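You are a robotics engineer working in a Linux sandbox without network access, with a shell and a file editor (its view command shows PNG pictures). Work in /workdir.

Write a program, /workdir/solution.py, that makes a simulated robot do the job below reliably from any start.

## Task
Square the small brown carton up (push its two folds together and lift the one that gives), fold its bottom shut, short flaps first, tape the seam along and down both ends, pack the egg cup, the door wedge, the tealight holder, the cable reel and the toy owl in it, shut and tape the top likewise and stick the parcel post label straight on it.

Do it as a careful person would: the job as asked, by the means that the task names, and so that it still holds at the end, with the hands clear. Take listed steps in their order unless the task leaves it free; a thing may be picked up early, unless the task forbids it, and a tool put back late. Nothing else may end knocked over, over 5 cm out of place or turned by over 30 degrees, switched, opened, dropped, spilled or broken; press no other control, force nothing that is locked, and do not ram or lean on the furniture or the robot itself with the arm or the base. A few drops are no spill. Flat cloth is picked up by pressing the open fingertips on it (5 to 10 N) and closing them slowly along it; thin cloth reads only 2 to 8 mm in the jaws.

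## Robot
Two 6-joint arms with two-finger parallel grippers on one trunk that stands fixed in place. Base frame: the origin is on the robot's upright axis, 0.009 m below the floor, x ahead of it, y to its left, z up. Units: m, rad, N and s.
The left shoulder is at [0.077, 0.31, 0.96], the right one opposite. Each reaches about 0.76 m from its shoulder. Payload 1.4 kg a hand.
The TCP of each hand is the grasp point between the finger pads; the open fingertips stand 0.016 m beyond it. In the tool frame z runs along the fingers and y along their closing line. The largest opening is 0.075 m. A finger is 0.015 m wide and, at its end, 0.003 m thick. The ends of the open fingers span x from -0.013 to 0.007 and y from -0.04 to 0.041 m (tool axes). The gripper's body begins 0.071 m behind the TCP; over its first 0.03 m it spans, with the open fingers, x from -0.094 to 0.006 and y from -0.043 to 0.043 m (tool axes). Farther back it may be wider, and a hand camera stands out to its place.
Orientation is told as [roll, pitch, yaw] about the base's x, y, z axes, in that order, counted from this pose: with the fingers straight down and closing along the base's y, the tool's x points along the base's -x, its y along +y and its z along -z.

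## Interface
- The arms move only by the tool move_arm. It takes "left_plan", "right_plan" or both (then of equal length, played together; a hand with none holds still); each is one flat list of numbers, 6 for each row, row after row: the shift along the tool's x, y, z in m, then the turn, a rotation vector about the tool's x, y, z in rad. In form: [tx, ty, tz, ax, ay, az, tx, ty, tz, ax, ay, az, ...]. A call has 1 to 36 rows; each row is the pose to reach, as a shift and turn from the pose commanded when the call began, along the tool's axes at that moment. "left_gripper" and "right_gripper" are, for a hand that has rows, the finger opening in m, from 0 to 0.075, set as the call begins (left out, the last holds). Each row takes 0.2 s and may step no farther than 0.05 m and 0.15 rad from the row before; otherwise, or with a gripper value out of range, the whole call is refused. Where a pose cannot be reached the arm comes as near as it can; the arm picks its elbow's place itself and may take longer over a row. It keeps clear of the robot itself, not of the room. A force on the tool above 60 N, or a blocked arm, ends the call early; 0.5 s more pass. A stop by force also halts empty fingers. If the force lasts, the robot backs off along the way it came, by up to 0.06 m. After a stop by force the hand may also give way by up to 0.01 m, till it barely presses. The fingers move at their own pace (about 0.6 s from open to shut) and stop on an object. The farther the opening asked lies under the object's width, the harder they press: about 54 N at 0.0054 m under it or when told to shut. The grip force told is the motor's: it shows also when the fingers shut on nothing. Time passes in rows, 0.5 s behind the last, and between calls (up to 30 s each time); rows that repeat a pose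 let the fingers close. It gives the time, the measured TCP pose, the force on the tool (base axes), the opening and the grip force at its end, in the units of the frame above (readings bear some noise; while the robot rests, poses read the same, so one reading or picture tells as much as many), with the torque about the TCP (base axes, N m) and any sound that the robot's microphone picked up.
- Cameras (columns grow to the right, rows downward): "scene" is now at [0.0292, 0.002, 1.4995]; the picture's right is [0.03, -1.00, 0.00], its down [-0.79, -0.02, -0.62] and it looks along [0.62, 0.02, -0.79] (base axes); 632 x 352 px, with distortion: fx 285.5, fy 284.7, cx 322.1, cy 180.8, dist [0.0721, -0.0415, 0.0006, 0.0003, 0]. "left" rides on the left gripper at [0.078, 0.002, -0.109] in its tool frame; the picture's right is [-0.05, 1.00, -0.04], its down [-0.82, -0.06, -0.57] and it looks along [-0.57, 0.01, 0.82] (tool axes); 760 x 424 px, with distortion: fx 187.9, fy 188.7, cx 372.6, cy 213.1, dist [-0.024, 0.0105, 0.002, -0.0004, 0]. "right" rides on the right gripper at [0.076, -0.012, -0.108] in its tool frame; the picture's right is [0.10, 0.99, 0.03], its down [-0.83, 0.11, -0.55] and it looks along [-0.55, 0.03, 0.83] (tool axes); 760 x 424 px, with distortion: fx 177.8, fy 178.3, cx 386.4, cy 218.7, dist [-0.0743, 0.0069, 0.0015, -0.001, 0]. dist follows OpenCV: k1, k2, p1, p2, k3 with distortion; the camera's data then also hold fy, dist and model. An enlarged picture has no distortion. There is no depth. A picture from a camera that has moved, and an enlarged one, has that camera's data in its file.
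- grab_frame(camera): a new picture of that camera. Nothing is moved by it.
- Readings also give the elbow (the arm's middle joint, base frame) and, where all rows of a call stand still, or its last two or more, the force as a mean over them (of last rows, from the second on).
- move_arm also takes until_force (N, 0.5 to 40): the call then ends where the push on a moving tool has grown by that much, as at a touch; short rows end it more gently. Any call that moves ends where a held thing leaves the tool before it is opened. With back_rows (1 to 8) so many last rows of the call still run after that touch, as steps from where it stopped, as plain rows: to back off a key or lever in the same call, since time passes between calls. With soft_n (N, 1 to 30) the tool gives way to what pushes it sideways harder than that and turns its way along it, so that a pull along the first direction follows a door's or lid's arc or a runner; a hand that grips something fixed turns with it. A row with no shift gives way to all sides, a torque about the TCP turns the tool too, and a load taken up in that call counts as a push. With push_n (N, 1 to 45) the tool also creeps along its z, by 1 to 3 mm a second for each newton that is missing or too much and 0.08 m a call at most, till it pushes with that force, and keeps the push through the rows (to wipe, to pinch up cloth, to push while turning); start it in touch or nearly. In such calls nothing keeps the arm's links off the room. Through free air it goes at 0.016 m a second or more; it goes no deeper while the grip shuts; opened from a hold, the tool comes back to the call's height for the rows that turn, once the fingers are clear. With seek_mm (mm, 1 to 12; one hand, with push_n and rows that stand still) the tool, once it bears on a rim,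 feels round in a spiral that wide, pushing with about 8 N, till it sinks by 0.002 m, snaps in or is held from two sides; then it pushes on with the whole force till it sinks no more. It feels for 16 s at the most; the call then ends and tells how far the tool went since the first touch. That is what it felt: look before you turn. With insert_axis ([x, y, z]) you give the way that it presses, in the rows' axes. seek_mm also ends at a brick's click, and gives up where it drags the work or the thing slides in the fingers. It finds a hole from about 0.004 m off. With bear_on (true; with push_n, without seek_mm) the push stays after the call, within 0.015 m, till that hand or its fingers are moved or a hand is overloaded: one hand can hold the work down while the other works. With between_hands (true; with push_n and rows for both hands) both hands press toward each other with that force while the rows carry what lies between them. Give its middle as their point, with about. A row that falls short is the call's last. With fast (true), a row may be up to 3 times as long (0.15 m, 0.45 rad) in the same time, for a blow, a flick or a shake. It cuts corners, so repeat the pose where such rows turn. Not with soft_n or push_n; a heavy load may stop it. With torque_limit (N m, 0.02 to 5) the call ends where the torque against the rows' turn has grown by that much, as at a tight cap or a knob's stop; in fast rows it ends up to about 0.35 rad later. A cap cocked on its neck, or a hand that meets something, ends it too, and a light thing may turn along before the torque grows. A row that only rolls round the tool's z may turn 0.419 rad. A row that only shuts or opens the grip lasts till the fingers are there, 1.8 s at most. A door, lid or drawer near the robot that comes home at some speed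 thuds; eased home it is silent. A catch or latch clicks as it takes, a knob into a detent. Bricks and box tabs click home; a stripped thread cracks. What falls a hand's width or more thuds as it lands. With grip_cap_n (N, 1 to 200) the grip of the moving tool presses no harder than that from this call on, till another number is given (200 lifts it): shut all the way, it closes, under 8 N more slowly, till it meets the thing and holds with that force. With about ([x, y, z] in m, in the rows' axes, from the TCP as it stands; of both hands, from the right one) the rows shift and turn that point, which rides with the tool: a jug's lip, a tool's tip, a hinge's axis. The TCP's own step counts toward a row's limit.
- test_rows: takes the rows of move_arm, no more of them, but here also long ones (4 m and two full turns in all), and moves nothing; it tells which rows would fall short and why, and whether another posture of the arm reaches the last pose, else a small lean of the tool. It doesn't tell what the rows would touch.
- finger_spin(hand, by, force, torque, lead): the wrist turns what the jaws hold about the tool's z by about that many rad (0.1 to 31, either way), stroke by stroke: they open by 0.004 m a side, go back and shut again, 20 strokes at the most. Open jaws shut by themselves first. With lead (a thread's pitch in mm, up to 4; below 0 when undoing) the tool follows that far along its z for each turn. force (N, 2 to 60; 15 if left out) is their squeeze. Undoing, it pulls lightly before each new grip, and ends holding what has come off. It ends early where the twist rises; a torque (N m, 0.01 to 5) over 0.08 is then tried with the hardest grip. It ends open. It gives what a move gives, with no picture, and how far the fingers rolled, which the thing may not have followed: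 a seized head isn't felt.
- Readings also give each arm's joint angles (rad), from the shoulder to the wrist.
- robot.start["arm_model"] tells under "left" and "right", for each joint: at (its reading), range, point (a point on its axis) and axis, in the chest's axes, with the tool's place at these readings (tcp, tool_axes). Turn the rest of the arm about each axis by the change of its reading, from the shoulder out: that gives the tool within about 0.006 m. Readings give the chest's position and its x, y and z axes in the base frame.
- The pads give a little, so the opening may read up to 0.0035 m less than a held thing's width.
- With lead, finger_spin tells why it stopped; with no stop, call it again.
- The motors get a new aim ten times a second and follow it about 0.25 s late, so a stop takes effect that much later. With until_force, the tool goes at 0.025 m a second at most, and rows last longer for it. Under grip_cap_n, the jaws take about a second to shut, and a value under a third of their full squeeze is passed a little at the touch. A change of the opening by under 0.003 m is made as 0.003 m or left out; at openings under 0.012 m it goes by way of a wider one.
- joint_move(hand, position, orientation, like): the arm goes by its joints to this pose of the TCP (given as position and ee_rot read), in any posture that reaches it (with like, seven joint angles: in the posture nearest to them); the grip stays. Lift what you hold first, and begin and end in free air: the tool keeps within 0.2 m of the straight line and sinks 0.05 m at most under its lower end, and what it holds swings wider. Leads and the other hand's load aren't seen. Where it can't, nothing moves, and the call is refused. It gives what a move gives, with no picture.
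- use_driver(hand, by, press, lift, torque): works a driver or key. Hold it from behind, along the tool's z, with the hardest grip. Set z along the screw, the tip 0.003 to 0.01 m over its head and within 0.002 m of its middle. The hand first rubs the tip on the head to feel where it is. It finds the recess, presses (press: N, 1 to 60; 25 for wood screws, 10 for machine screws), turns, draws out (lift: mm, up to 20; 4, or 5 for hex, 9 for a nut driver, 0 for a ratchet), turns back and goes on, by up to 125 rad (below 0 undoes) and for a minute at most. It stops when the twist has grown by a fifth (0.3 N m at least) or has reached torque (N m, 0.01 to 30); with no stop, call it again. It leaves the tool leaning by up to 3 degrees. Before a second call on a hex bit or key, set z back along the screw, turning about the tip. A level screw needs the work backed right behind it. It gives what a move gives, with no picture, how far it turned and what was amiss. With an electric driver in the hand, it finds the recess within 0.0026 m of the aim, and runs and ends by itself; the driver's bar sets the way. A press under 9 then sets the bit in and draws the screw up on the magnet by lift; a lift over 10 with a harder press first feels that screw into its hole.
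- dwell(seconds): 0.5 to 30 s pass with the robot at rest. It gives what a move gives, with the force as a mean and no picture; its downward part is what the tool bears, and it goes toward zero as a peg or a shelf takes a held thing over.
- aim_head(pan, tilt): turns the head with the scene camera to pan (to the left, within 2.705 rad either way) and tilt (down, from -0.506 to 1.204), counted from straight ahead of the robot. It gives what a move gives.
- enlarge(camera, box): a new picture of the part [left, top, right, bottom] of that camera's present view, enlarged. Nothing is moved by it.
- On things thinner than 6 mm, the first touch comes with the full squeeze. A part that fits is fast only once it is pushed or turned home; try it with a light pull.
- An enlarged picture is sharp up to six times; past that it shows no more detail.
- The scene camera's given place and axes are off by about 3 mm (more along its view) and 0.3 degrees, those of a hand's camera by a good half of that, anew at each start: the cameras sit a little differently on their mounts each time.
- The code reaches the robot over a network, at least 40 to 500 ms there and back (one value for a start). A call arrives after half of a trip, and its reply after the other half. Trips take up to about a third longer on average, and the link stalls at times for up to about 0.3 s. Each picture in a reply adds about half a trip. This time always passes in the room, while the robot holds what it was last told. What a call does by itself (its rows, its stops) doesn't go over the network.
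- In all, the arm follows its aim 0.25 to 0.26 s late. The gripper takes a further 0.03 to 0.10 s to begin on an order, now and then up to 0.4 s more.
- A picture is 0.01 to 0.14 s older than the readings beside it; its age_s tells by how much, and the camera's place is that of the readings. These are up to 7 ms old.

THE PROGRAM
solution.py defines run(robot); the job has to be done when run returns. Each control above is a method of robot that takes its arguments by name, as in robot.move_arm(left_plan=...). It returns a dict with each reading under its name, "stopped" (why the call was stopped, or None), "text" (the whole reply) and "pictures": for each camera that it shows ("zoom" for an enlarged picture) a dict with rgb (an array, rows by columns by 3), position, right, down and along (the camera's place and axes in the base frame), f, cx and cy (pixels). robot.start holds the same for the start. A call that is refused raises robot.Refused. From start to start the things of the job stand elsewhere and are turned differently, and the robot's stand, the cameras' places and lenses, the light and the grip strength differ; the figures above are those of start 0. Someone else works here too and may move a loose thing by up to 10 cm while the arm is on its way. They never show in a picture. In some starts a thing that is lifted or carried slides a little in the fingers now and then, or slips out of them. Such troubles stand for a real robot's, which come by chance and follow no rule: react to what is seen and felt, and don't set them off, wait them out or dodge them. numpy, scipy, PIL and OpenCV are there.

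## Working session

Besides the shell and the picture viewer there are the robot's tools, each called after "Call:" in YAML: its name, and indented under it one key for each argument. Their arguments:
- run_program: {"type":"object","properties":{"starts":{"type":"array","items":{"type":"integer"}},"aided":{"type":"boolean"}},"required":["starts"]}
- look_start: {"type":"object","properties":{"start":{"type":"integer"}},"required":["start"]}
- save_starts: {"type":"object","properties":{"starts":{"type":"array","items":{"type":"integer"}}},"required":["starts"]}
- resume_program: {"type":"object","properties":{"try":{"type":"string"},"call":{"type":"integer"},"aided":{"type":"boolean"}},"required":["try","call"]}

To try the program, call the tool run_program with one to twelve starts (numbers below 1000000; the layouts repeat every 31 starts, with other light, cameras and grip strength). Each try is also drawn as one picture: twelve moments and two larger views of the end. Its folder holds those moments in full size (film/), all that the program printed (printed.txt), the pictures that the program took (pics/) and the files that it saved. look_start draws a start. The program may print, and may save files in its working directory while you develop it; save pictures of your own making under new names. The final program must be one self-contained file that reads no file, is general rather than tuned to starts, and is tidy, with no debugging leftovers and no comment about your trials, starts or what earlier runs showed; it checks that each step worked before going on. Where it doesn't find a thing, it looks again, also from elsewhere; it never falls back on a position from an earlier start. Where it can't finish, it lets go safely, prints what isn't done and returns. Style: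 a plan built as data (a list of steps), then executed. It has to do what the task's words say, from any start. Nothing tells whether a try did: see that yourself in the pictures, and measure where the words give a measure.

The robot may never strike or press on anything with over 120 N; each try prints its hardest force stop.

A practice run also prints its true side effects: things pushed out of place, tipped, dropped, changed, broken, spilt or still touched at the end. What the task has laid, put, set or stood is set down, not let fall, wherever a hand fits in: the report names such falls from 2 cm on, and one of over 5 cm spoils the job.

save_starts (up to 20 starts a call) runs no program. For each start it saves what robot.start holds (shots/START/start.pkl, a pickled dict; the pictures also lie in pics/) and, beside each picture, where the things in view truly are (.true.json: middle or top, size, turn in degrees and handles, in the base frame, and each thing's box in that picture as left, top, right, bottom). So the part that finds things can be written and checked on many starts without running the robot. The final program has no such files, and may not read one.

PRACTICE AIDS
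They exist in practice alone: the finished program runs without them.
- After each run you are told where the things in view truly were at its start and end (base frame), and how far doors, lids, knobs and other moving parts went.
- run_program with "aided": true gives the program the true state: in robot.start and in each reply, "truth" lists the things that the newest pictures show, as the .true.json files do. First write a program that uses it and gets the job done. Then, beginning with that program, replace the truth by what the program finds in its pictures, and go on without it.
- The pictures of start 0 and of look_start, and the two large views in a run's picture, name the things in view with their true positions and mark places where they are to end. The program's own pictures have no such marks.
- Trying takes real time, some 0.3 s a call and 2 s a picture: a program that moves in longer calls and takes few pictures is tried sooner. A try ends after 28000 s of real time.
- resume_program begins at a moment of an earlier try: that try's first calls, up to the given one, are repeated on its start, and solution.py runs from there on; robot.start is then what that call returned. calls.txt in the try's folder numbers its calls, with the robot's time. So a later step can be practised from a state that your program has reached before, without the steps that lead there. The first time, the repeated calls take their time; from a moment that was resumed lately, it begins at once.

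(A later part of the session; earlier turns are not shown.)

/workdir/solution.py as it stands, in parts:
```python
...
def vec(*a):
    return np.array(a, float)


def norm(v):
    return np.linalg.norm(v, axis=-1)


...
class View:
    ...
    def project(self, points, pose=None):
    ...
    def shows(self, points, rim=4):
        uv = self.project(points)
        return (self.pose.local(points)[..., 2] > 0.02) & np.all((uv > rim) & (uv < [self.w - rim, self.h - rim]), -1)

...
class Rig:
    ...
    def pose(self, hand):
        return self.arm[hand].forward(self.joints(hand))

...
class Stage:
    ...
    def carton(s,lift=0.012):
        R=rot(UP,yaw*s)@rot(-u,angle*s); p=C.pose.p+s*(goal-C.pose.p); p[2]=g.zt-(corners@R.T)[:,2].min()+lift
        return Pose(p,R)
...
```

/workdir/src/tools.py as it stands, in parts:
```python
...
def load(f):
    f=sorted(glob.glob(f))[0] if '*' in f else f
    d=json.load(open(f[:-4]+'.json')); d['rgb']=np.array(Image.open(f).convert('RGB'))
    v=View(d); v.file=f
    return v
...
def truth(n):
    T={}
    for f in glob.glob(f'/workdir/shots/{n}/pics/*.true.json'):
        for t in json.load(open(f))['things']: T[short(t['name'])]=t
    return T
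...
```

Call:
resume_program:
  try: "037_start6"
  call: 213
  aided: true

```text
start 6: the program ran to its end; ended at 734 s after 37 calls; force stops 0; side effects: order gun is still touched; picture: runs/038_start6/film.png
truly, at the start (base frame, m): small brown carton middle [0.425, -0.142, 0.747], turned -108.0 degrees; egg cup middle [0.553, 0.073, 0.771], turned -117.0 degrees; small brown carton inside top [0.382, -0.128, 0.823], turned -108.0 degrees; door wedge middle [0.495, 0.215, 0.765], turned -164.0 degrees; tealight holder middle [0.479, 0.135, 0.765], turned 154.0 degrees; cable reel middle [0.552, 0.139, 0.762], turned 97.0 degrees; toy owl middle [0.485, 0.058, 0.77], turned -80.0 degrees; parcel post label middle [0.663, -0.077, 0.82], turned -96.0 degrees; small brown carton left bottom flap middle [0.354, -0.083, 0.753], turned to 0.0 degrees (shut 90.0, open 0.0); small brown carton front bottom flap middle [0.34, -0.115, 0.747], turned to 0.0 degrees (shut 90.0, open 0.0); small brown carton left wall middle [0.435, -0.108, 0.753], turned to 2.0 degrees (shut 90.0, open 0.0); small brown carton back bottom flap middle [0.295, -0.258, 0.756], turned to 0.0 degrees (shut 90.0, open 0.0); small brown carton back wall middle [0.379, -0.285, 0.756], turned to 178.0 degrees (shut 90.0, open 0.0); small brown carton right bottom flap middle [0.288, -0.292, 0.749], turned to -0.0 degrees (shut 90.0, open 0.0); small brown carton left top flap middle [0.516, -0.134, 0.753], turned to 0.0 degrees (shut 90.0, open 0.0); small brown carton front top flap middle [0.509, -0.168, 0.747], turned to 0.0 degrees (shut 90.0, open 0.0)
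truly, at the end (base frame, m): small brown carton middle [0.283, -0.196, 0.871], turned -91.0 degrees; egg cup middle [0.555, 0.074, 0.771], turned -117.0 degrees; small brown carton inside top [0.36, -0.197, 0.916], turned -91.0 degrees; door wedge middle [0.497, 0.215, 0.765], turned -164.0 degrees; tealight holder middle [0.481, 0.135, 0.765], turned 155.0 degrees; cable reel middle [0.554, 0.14, 0.762], turned 97.0 degrees; toy owl middle [0.488, 0.058, 0.77], turned -80.0 degrees; parcel post label middle [0.663, -0.077, 0.82], turned -96.0 degrees; blue tape gun middle [0.367, -0.446, 1.196], turned 86.0 degrees; small brown carton left wall middle [0.362, -0.086, 0.871], turned to 89.1 degrees (shut 90.0, open 0.0); small brown carton left bottom flap middle [0.361, -0.124, 0.914], turned to 96.3 degrees (shut 90.0, open 0.0); small brown carton left top flap middle [0.362, -0.086, 0.786], turned to -0.0 degrees (shut 90.0, open 0.0); small brown carton back bottom flap middle [0.399, -0.2, 0.922], turned to 90.5 degrees (shut 90.0, open 0.0); small brown carton back wall middle [0.437, -0.201, 0.871], turned to 90.9 degrees (shut 90.0, open 0.0); order tray middle [0.506, 0.15, 0.753], turned -163.0 degrees; small brown carton front bottom flap middle [0.321, -0.196, 0.922], turned to 90.6 degrees (shut 90.0, open 0.0)
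truly, parts that move: small brown carton left bottom flap turns from 90 (shut) to 0 (open) degrees: 0 at the start, 0 to 96.5 on the way, 96.3 at the end; small brown carton front bottom flap turns from 90 (shut) to 0 (open) degrees: 0 at the start, 0 to 90.7 on the way, 90.6 at the end; small brown carton left wall turns from 90 (shut) to 0 (open) degrees: 2 at the start, 2 to 89.1 on the way, 89.1 at the end; small brown carton back bottom flap turns from 90 (shut) to 0 (open) degrees: 0 at the start, 0 to 90.5 on the way, 90.5 at the end; small brown carton back wall turns from 90 (shut) to 0 (open) degrees: 178 at the start, 90.9 to 178 on the way, 90.9 at the end; small brown carton right bottom flap turns from 90 (shut) to 0 (open) degrees: -0 at the start, -0 to 94.3 on the way, 93.8 at the end; small brown carton left top flap turns from 90 (shut) to 0 (open) degrees: 0 at the start, 0 to 0 on the way, -0 at the end; small brown carton front top flap turns from 90 (shut) to 0 (open) degrees: 0 at the start, 0 to 0 on the way, 0 at the end
```

```bash
cd /workdir; ./lg ; ./zs - 4 450
```

```text
runs/038_start6
view [0.4742 0.0517 1.0614] [0.523  0.038  1.1235] 1.238754220493087
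     !! heard: rip
     !! heard: rip
>> ('strip', 0.012, 6) [-0.0243  0.0087  0.0119] [ 2.6  0.9 -8.5]
>> ('up', 0.03) [-0.0261  0.0191  0.0363] [-2.3 -0.6  1.1]
>> ('up', 0.05) [-0.0268  0.0192  0.058 ] [-1.  -0.3 -0.2]
>> ('up', 0.07) [-0.026   0.0194  0.0792] [-1.  -0.4 -0.3]
>> ('up', 0.09) [-0.0267  0.0198  0.0986] [-1.2 -0.4 -0.1]
     !! heard: snap
>> ('up', 0.11) [-0.0281  0.02    0.1188] [-1.  -0.3 -0.4]
>> ('up', 0.14) [-0.0284  0.0206  0.1491] [-0.9 -0.2 -0.5]
>> ('strip', -0.04, 6) [-0.0239 -0.0441  0.0099] [ 2.   0.7 -7.7]
>> ('tilt', -30) [-0.0304 -0.0406  0.0117] [-1.6 -1.3 -2.7]
>> ('tilt', -45) [-0.035  -0.0389  0.0109] [-0.2 -0.5 -3.4]
>> ('tilt', -60) [-0.049  -0.0238  0.0134] [-0.9  1.4 -5.2]
>> lift [-0.0302 -0.0393  0.0411] [ 2.2  3.5 -2.9]
>> lift [-0.0313 -0.0351  0.146 ] [ 3.8  2.4 -5.5]
>> ('strip', 0.03, 1.5) [0.0381 0.0288 0.0131] [-0.4  0.  -0.8]
>> 2.5 [0.0691 0.0285 0.0127] [-0.4  0.  -1.7]
>> 3.5 [0.0973 0.0289 0.013 ] [-1.1 -0.1 -1.9]
>> end [-0.1593  0.0012  0.1424] [-2.4 -0.7  2. ]
10
```

View /workdir/tmp/a.png

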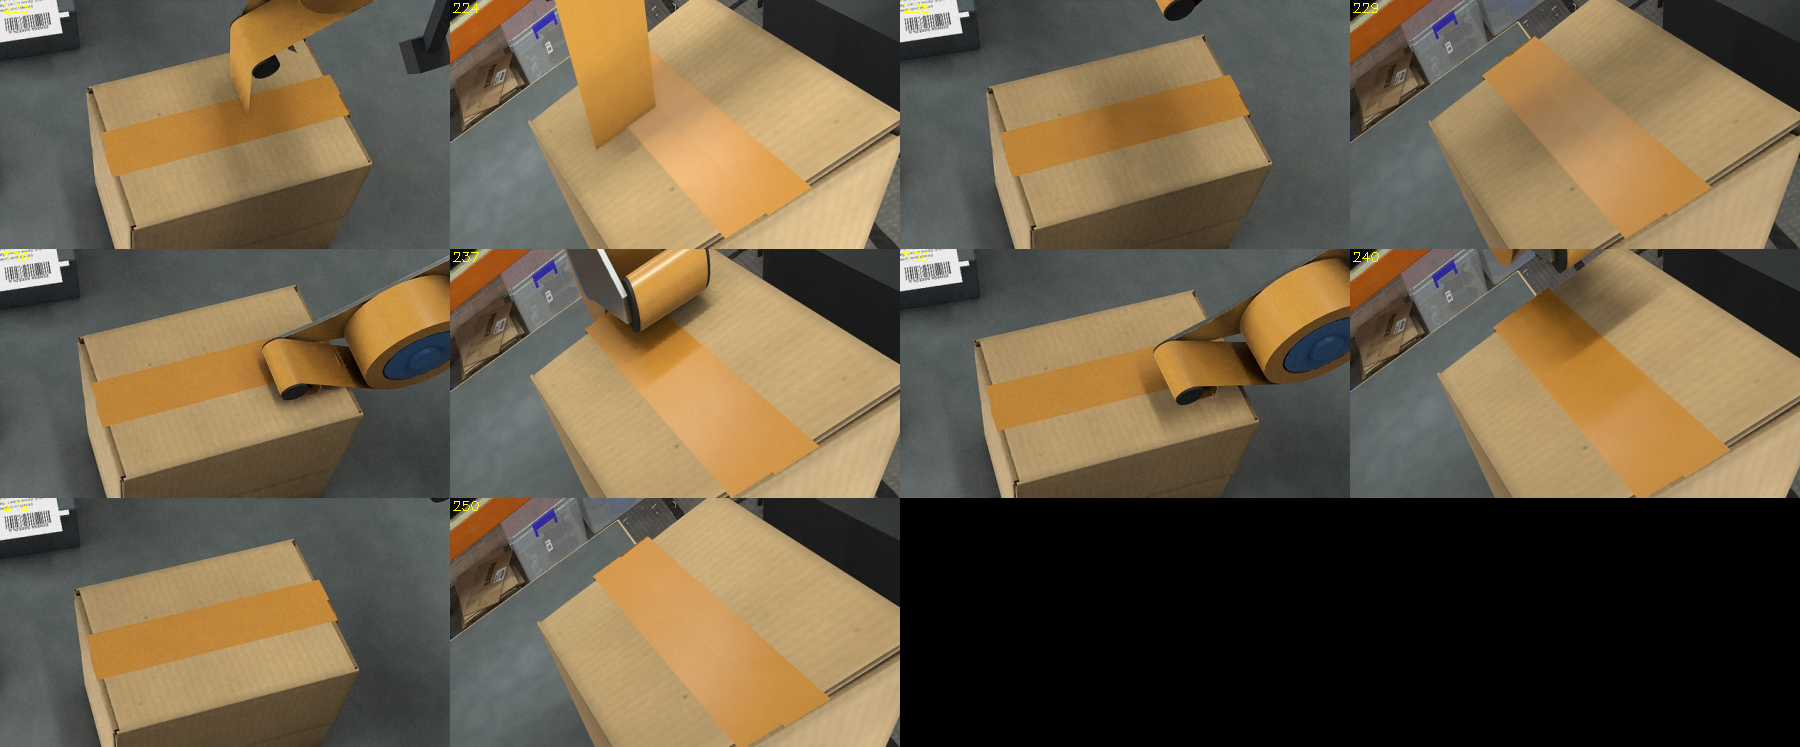

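```bash
cd /workdir
ls -la --time-style=full-iso runs/038_start6/ | head; ls -la --time-style=full-iso solution.py; python3 - <<'EOF'
import sys; sys.path.insert(0,'/workdir/src')
from tools import *
best=[]
for d in sorted(glob.glob('runs/0[01]*')):
    st=int(d.split('start')[1]); T=truth(st)
    if 'parcel post label' not in T: continue
    p=vec(*T['parcel post label']['centre'])
    for f in glob.glob(d+'/pics/*.png'):
        j=json.load(open(f[:-4]+'.json')); s=j['f']/norm(p-j['position'])
        if s>700:
            v=load(f)
            if v.shows(p,20): best.append((s,f,v.project(p),v.pose.p-p))
for b in sorted(best,key=lambda b:-b[0])[:12]: print(b)
for n in range(31):
    T=truth(n); print(n,*[(k[:3],T[k]['size'],T[k].get('tilt',0)) for k in ('egg cup','door wedge','tealight holder','cable reel','toy owl') if k in T and (n<6 or T[k].get('tilt',0)>5)],T.get('carton',{}).get('size'))
EOF
```

```text
total 1392
drwxr-xr-x  4 agent agent    4096 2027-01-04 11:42:11.166635266 +0000 .
drwxr-xr-x 46 agent agent    4096 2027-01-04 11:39:31.618628537 +0000 ..
-rw-r--r--  1 agent agent    5025 1970-01-01 00:00:00.000000000 +0000 calls.txt
drwxr-xr-x  2 agent agent    4096 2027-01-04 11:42:11.150635266 +0000 film
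-rw-r--r--  1 agent agent 1134193 1970-01-01 00:00:00.000000000 +0000 film.png
-rw-r--r--  1 agent agent    4401 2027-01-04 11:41:42.658634064 +0000 log.txt
drwxr-xr-x  2 agent agent    4096 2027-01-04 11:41:42.648246854 +0000 pics
-rw-r--r--  1 agent agent       0 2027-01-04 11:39:31.882724504 +0000 printed.txt
-rw-r--r--  1 agent agent  197556 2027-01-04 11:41:42.654634064 +0000 rec.pkl
-rw-r--r-- 1 agent agent 53820 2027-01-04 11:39:12.403055941 +0000 solution.py
(np.float64(1832.6828263961793), 'runs/004_start0/pics/004_zoom.png', array([312.1662, 169.1245]), array([-0.7238,  0.108 ,  0.6755]))
(np.float64(864.5547944534708), 'runs/016_start3/pics/023_left.png', array([296.2092,  79.0354]), array([-0.0364,  0.039 ,  0.2468]))
(np.float64(812.86190660814), 'runs/019_start6/pics/097_zoom.png', array([190.2922,  68.2681]), array([-0.6424,  0.0564,  0.6729]))
(np.float64(812.4327292551262), 'runs/019_start6/pics/092_zoom.png', array([216.352 ,  35.2411]), array([-0.6424,  0.0564,  0.6729]))
(np.float64(812.4327292551262), 'runs/019_start6/pics/094_zoom.png', array([216.352 ,  35.2411]), array([-0.6424,  0.0564,  0.6729]))
(np.float64(806.6388349894398), 'runs/019_start6/pics/085_zoom.png', array([207.2597,  32.4264]), array([-0.6424,  0.0564,  0.6729]))
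0 ('egg', [0.045, 0.045, 0.045], 0) ('doo', [0.074, 0.031, 0.03], 0) ('tea', [0.055, 0.055, 0.03], 0) ('cab', [0.056, 0.056, 0.025], 0) ('toy', [0.038, 0.038, 0.038], 0) [0.22, 0.101, 0.004]
1 ('egg', [0.047, 0.047, 0.044], 0) ('doo', [0.085, 0.036, 0.034], 0) ('tea', [0.057, 0.057, 0.032], 0) ('cab', [0.052, 0.052, 0.025], 0) ('toy', [0.042, 0.042, 0.042], 0) [0.22, 0.101, 0.004]
2 ('egg', [0.045, 0.045, 0.044], 0) ('doo', [0.086, 0.037, 0.034], 0) ('tea', [0.053, 0.053, 0.033], 0) ('cab', [0.049, 0.049, 0.026], 0) ('toy', [0.04, 0.04, 0.04], 0) [0.22, 0.101, 0.004]
3 ('egg', [0.047, 0.047, 0.044], 0) ('doo', [0.08, 0.034, 0.032], 0) ('tea', [0.058, 0.058, 0.034], 0) ('cab', [0.049, 0.049, 0.027], 0) ('toy', [0.038, 0.038, 0.038], 0) [0.22, 0.101, 0.004]
4 ('egg', [0.048, 0.048, 0.043], 0) ('doo', [0.079, 0.033, 0.031], 0) ('tea', [0.053, 0.053, 0.03], 0) ('cab', [0.055, 0.055, 0.026], 0) ('toy', [0.038, 0.038, 0.038], 0) [0.22, 0.101, 0.004]
5 ('egg', [0.044, 0.044, 0.039], 0) ('doo', [0.082, 0.035, 0.033], 0) ('tea', [0.053, 0.053, 0.03], 0) ('cab', [0.049, 0.049, 0.026], 0) ('toy', [0.04, 0.04, 0.04], 0) [0.22, 0.101, 0.004]
6 [0.22, 0.101, 0.004]
7 [0.22, 0.101, 0.004]
8 [0.22, 0.101, 0.004]
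9 [0.22, 0.101, 0.004]
10 [0.22, 0.101, 0.004]
11 None
12 [0.22, 0.101, 0.004]
13 [0.22, 0.101, 0.004]
14 [0.22, 0.101, 0.004]
15 [0.22, 0.101, 0.004]
16 [0.22, 0.101, 0.004]
17 None
18 [0.22, 0.101, 0.004]
19 [0.22, 0.101, 0.004]
20 [0.22, 0.101, 0.004]
21 [0.22, 0.101, 0.004]
22 [0.22, 0.101, 0.004]
23 None
24 [0.22, 0.101, 0.004]
25 [0.22, 0.101, 0.004]
26 [0.22, 0.101, 0.004]
27 [0.22, 0.101, 0.004]
28 [0.22, 0.101, 0.004]
29 [0.22, 0.101, 0.004]
30 [0.22, 0.101, 0.004]
```

```bash
cd /workdir && ls -la . src exp && wc -l src/*.py exp/*.py
```

```text
.:
total 124
drwxr-xr-x 10 agent agent  4096 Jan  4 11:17 .
drwxr-xr-x 22 root  root   4096 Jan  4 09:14 ..
-rwxr-xr-x  1 agent agent   440 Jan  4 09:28 build.py
drwxr-xr-x  2 agent agent  4096 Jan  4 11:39 exp
-rwxr-xr-x  1 agent agent   171 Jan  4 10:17 lg
-rwxr-xr-x  1 agent agent    86 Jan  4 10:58 mk
-rwxr-xr-x  1 agent agent   680 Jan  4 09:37 mont.py
drwxr-xr-x  4 agent agent  4096 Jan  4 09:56 old
drwxr-xr-x  2 agent agent  4096 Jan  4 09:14 pics
drwxr-xr-x 46 agent agent  4096 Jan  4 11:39 runs
drwxr-xr-x 33 agent agent  4096 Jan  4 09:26 shots
-rw-r--r--  1 agent agent 53820 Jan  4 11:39 solution.py
drwxr-xr-x  2 agent agent  4096 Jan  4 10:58 src
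drwxr-xr-x  3 agent agent  4096 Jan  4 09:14 start0
drwxr-xr-x  3 agent agent  4096 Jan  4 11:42 tmp
-rwxr-xr-x  1 agent agent   618 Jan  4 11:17 zs

exp:
total 76
drwxr-xr-x  2 agent agent  4096 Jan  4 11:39 .
drwxr-xr-x 10 agent agent  4096 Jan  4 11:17 ..
-rw-r--r--  1 agent agent 12883 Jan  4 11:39 base.py
-rw-r--r--  1 agent agent  1364 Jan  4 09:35 e1.py
-rw-r--r--  1 agent agent  1247 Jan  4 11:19 e10.py
-rw-r--r--  1 agent agent  1402 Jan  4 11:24 e11.py
-rw-r--r--  1 agent agent   993 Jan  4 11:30 e12.py
-rw-r--r--  1 agent agent  1328 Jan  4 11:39 e13.py
-rw-r--r--  1 agent agent  2591 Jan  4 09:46 e2.py
-rw-r--r--  1 agent agent  1638 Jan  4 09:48 e3.py
-rw-r--r--  1 agent agent  1721 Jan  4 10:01 e4.py
-rw-r--r--  1 agent agent  1288 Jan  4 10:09 e5.py
-rw-r--r--  1 agent agent  1067 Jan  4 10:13 e6.py
-rw-r--r--  1 agent agent    93 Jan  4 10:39 e7.py
-rw-r--r--  1 agent agent  1269 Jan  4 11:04 e8.py
-rw-r--r--  1 agent agent  1652 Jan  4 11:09 e9.py

src:
total 68
drwxr-xr-x  2 agent agent  4096 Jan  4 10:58 .
drwxr-xr-x 10 agent agent  4096 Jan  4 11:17 ..
-rw-r--r--  1 agent agent  3328 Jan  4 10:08 calib.py
-rw-r--r--  1 agent agent  4403 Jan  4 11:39 dev.py
-rw-r--r--  1 agent agent  1811 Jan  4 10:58 fake.py
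-rw-r--r--  1 agent agent  8309 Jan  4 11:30 kin.py
-rw-r--r--  1 agent agent 12102 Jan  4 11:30 rig.py
-rw-r--r--  1 agent agent  7565 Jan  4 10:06 see.py
-rw-r--r--  1 agent agent  4315 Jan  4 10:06 tools.py
-rw-r--r--  1 agent agent  4001 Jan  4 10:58 touch.py
   65 src/calib.py
   78 src/dev.py
   31 src/fake.py
  227 src/kin.py
  233 src/rig.py
  153 src/see.py
   78 src/tools.py
   87 src/touch.py
  178 exp/base.py
   30 exp/e1.py
   17 exp/e10.py
   18 exp/e11.py
   17 exp/e12.py
   19 exp/e13.py
   39 exp/e2.py
   27 exp/e3.py
   31 exp/e4.py
   19 exp/e5.py
   14 exp/e6.py
    3 exp/e7.py
   22 exp/e8.py
   24 exp/e9.py
 1410 total
```

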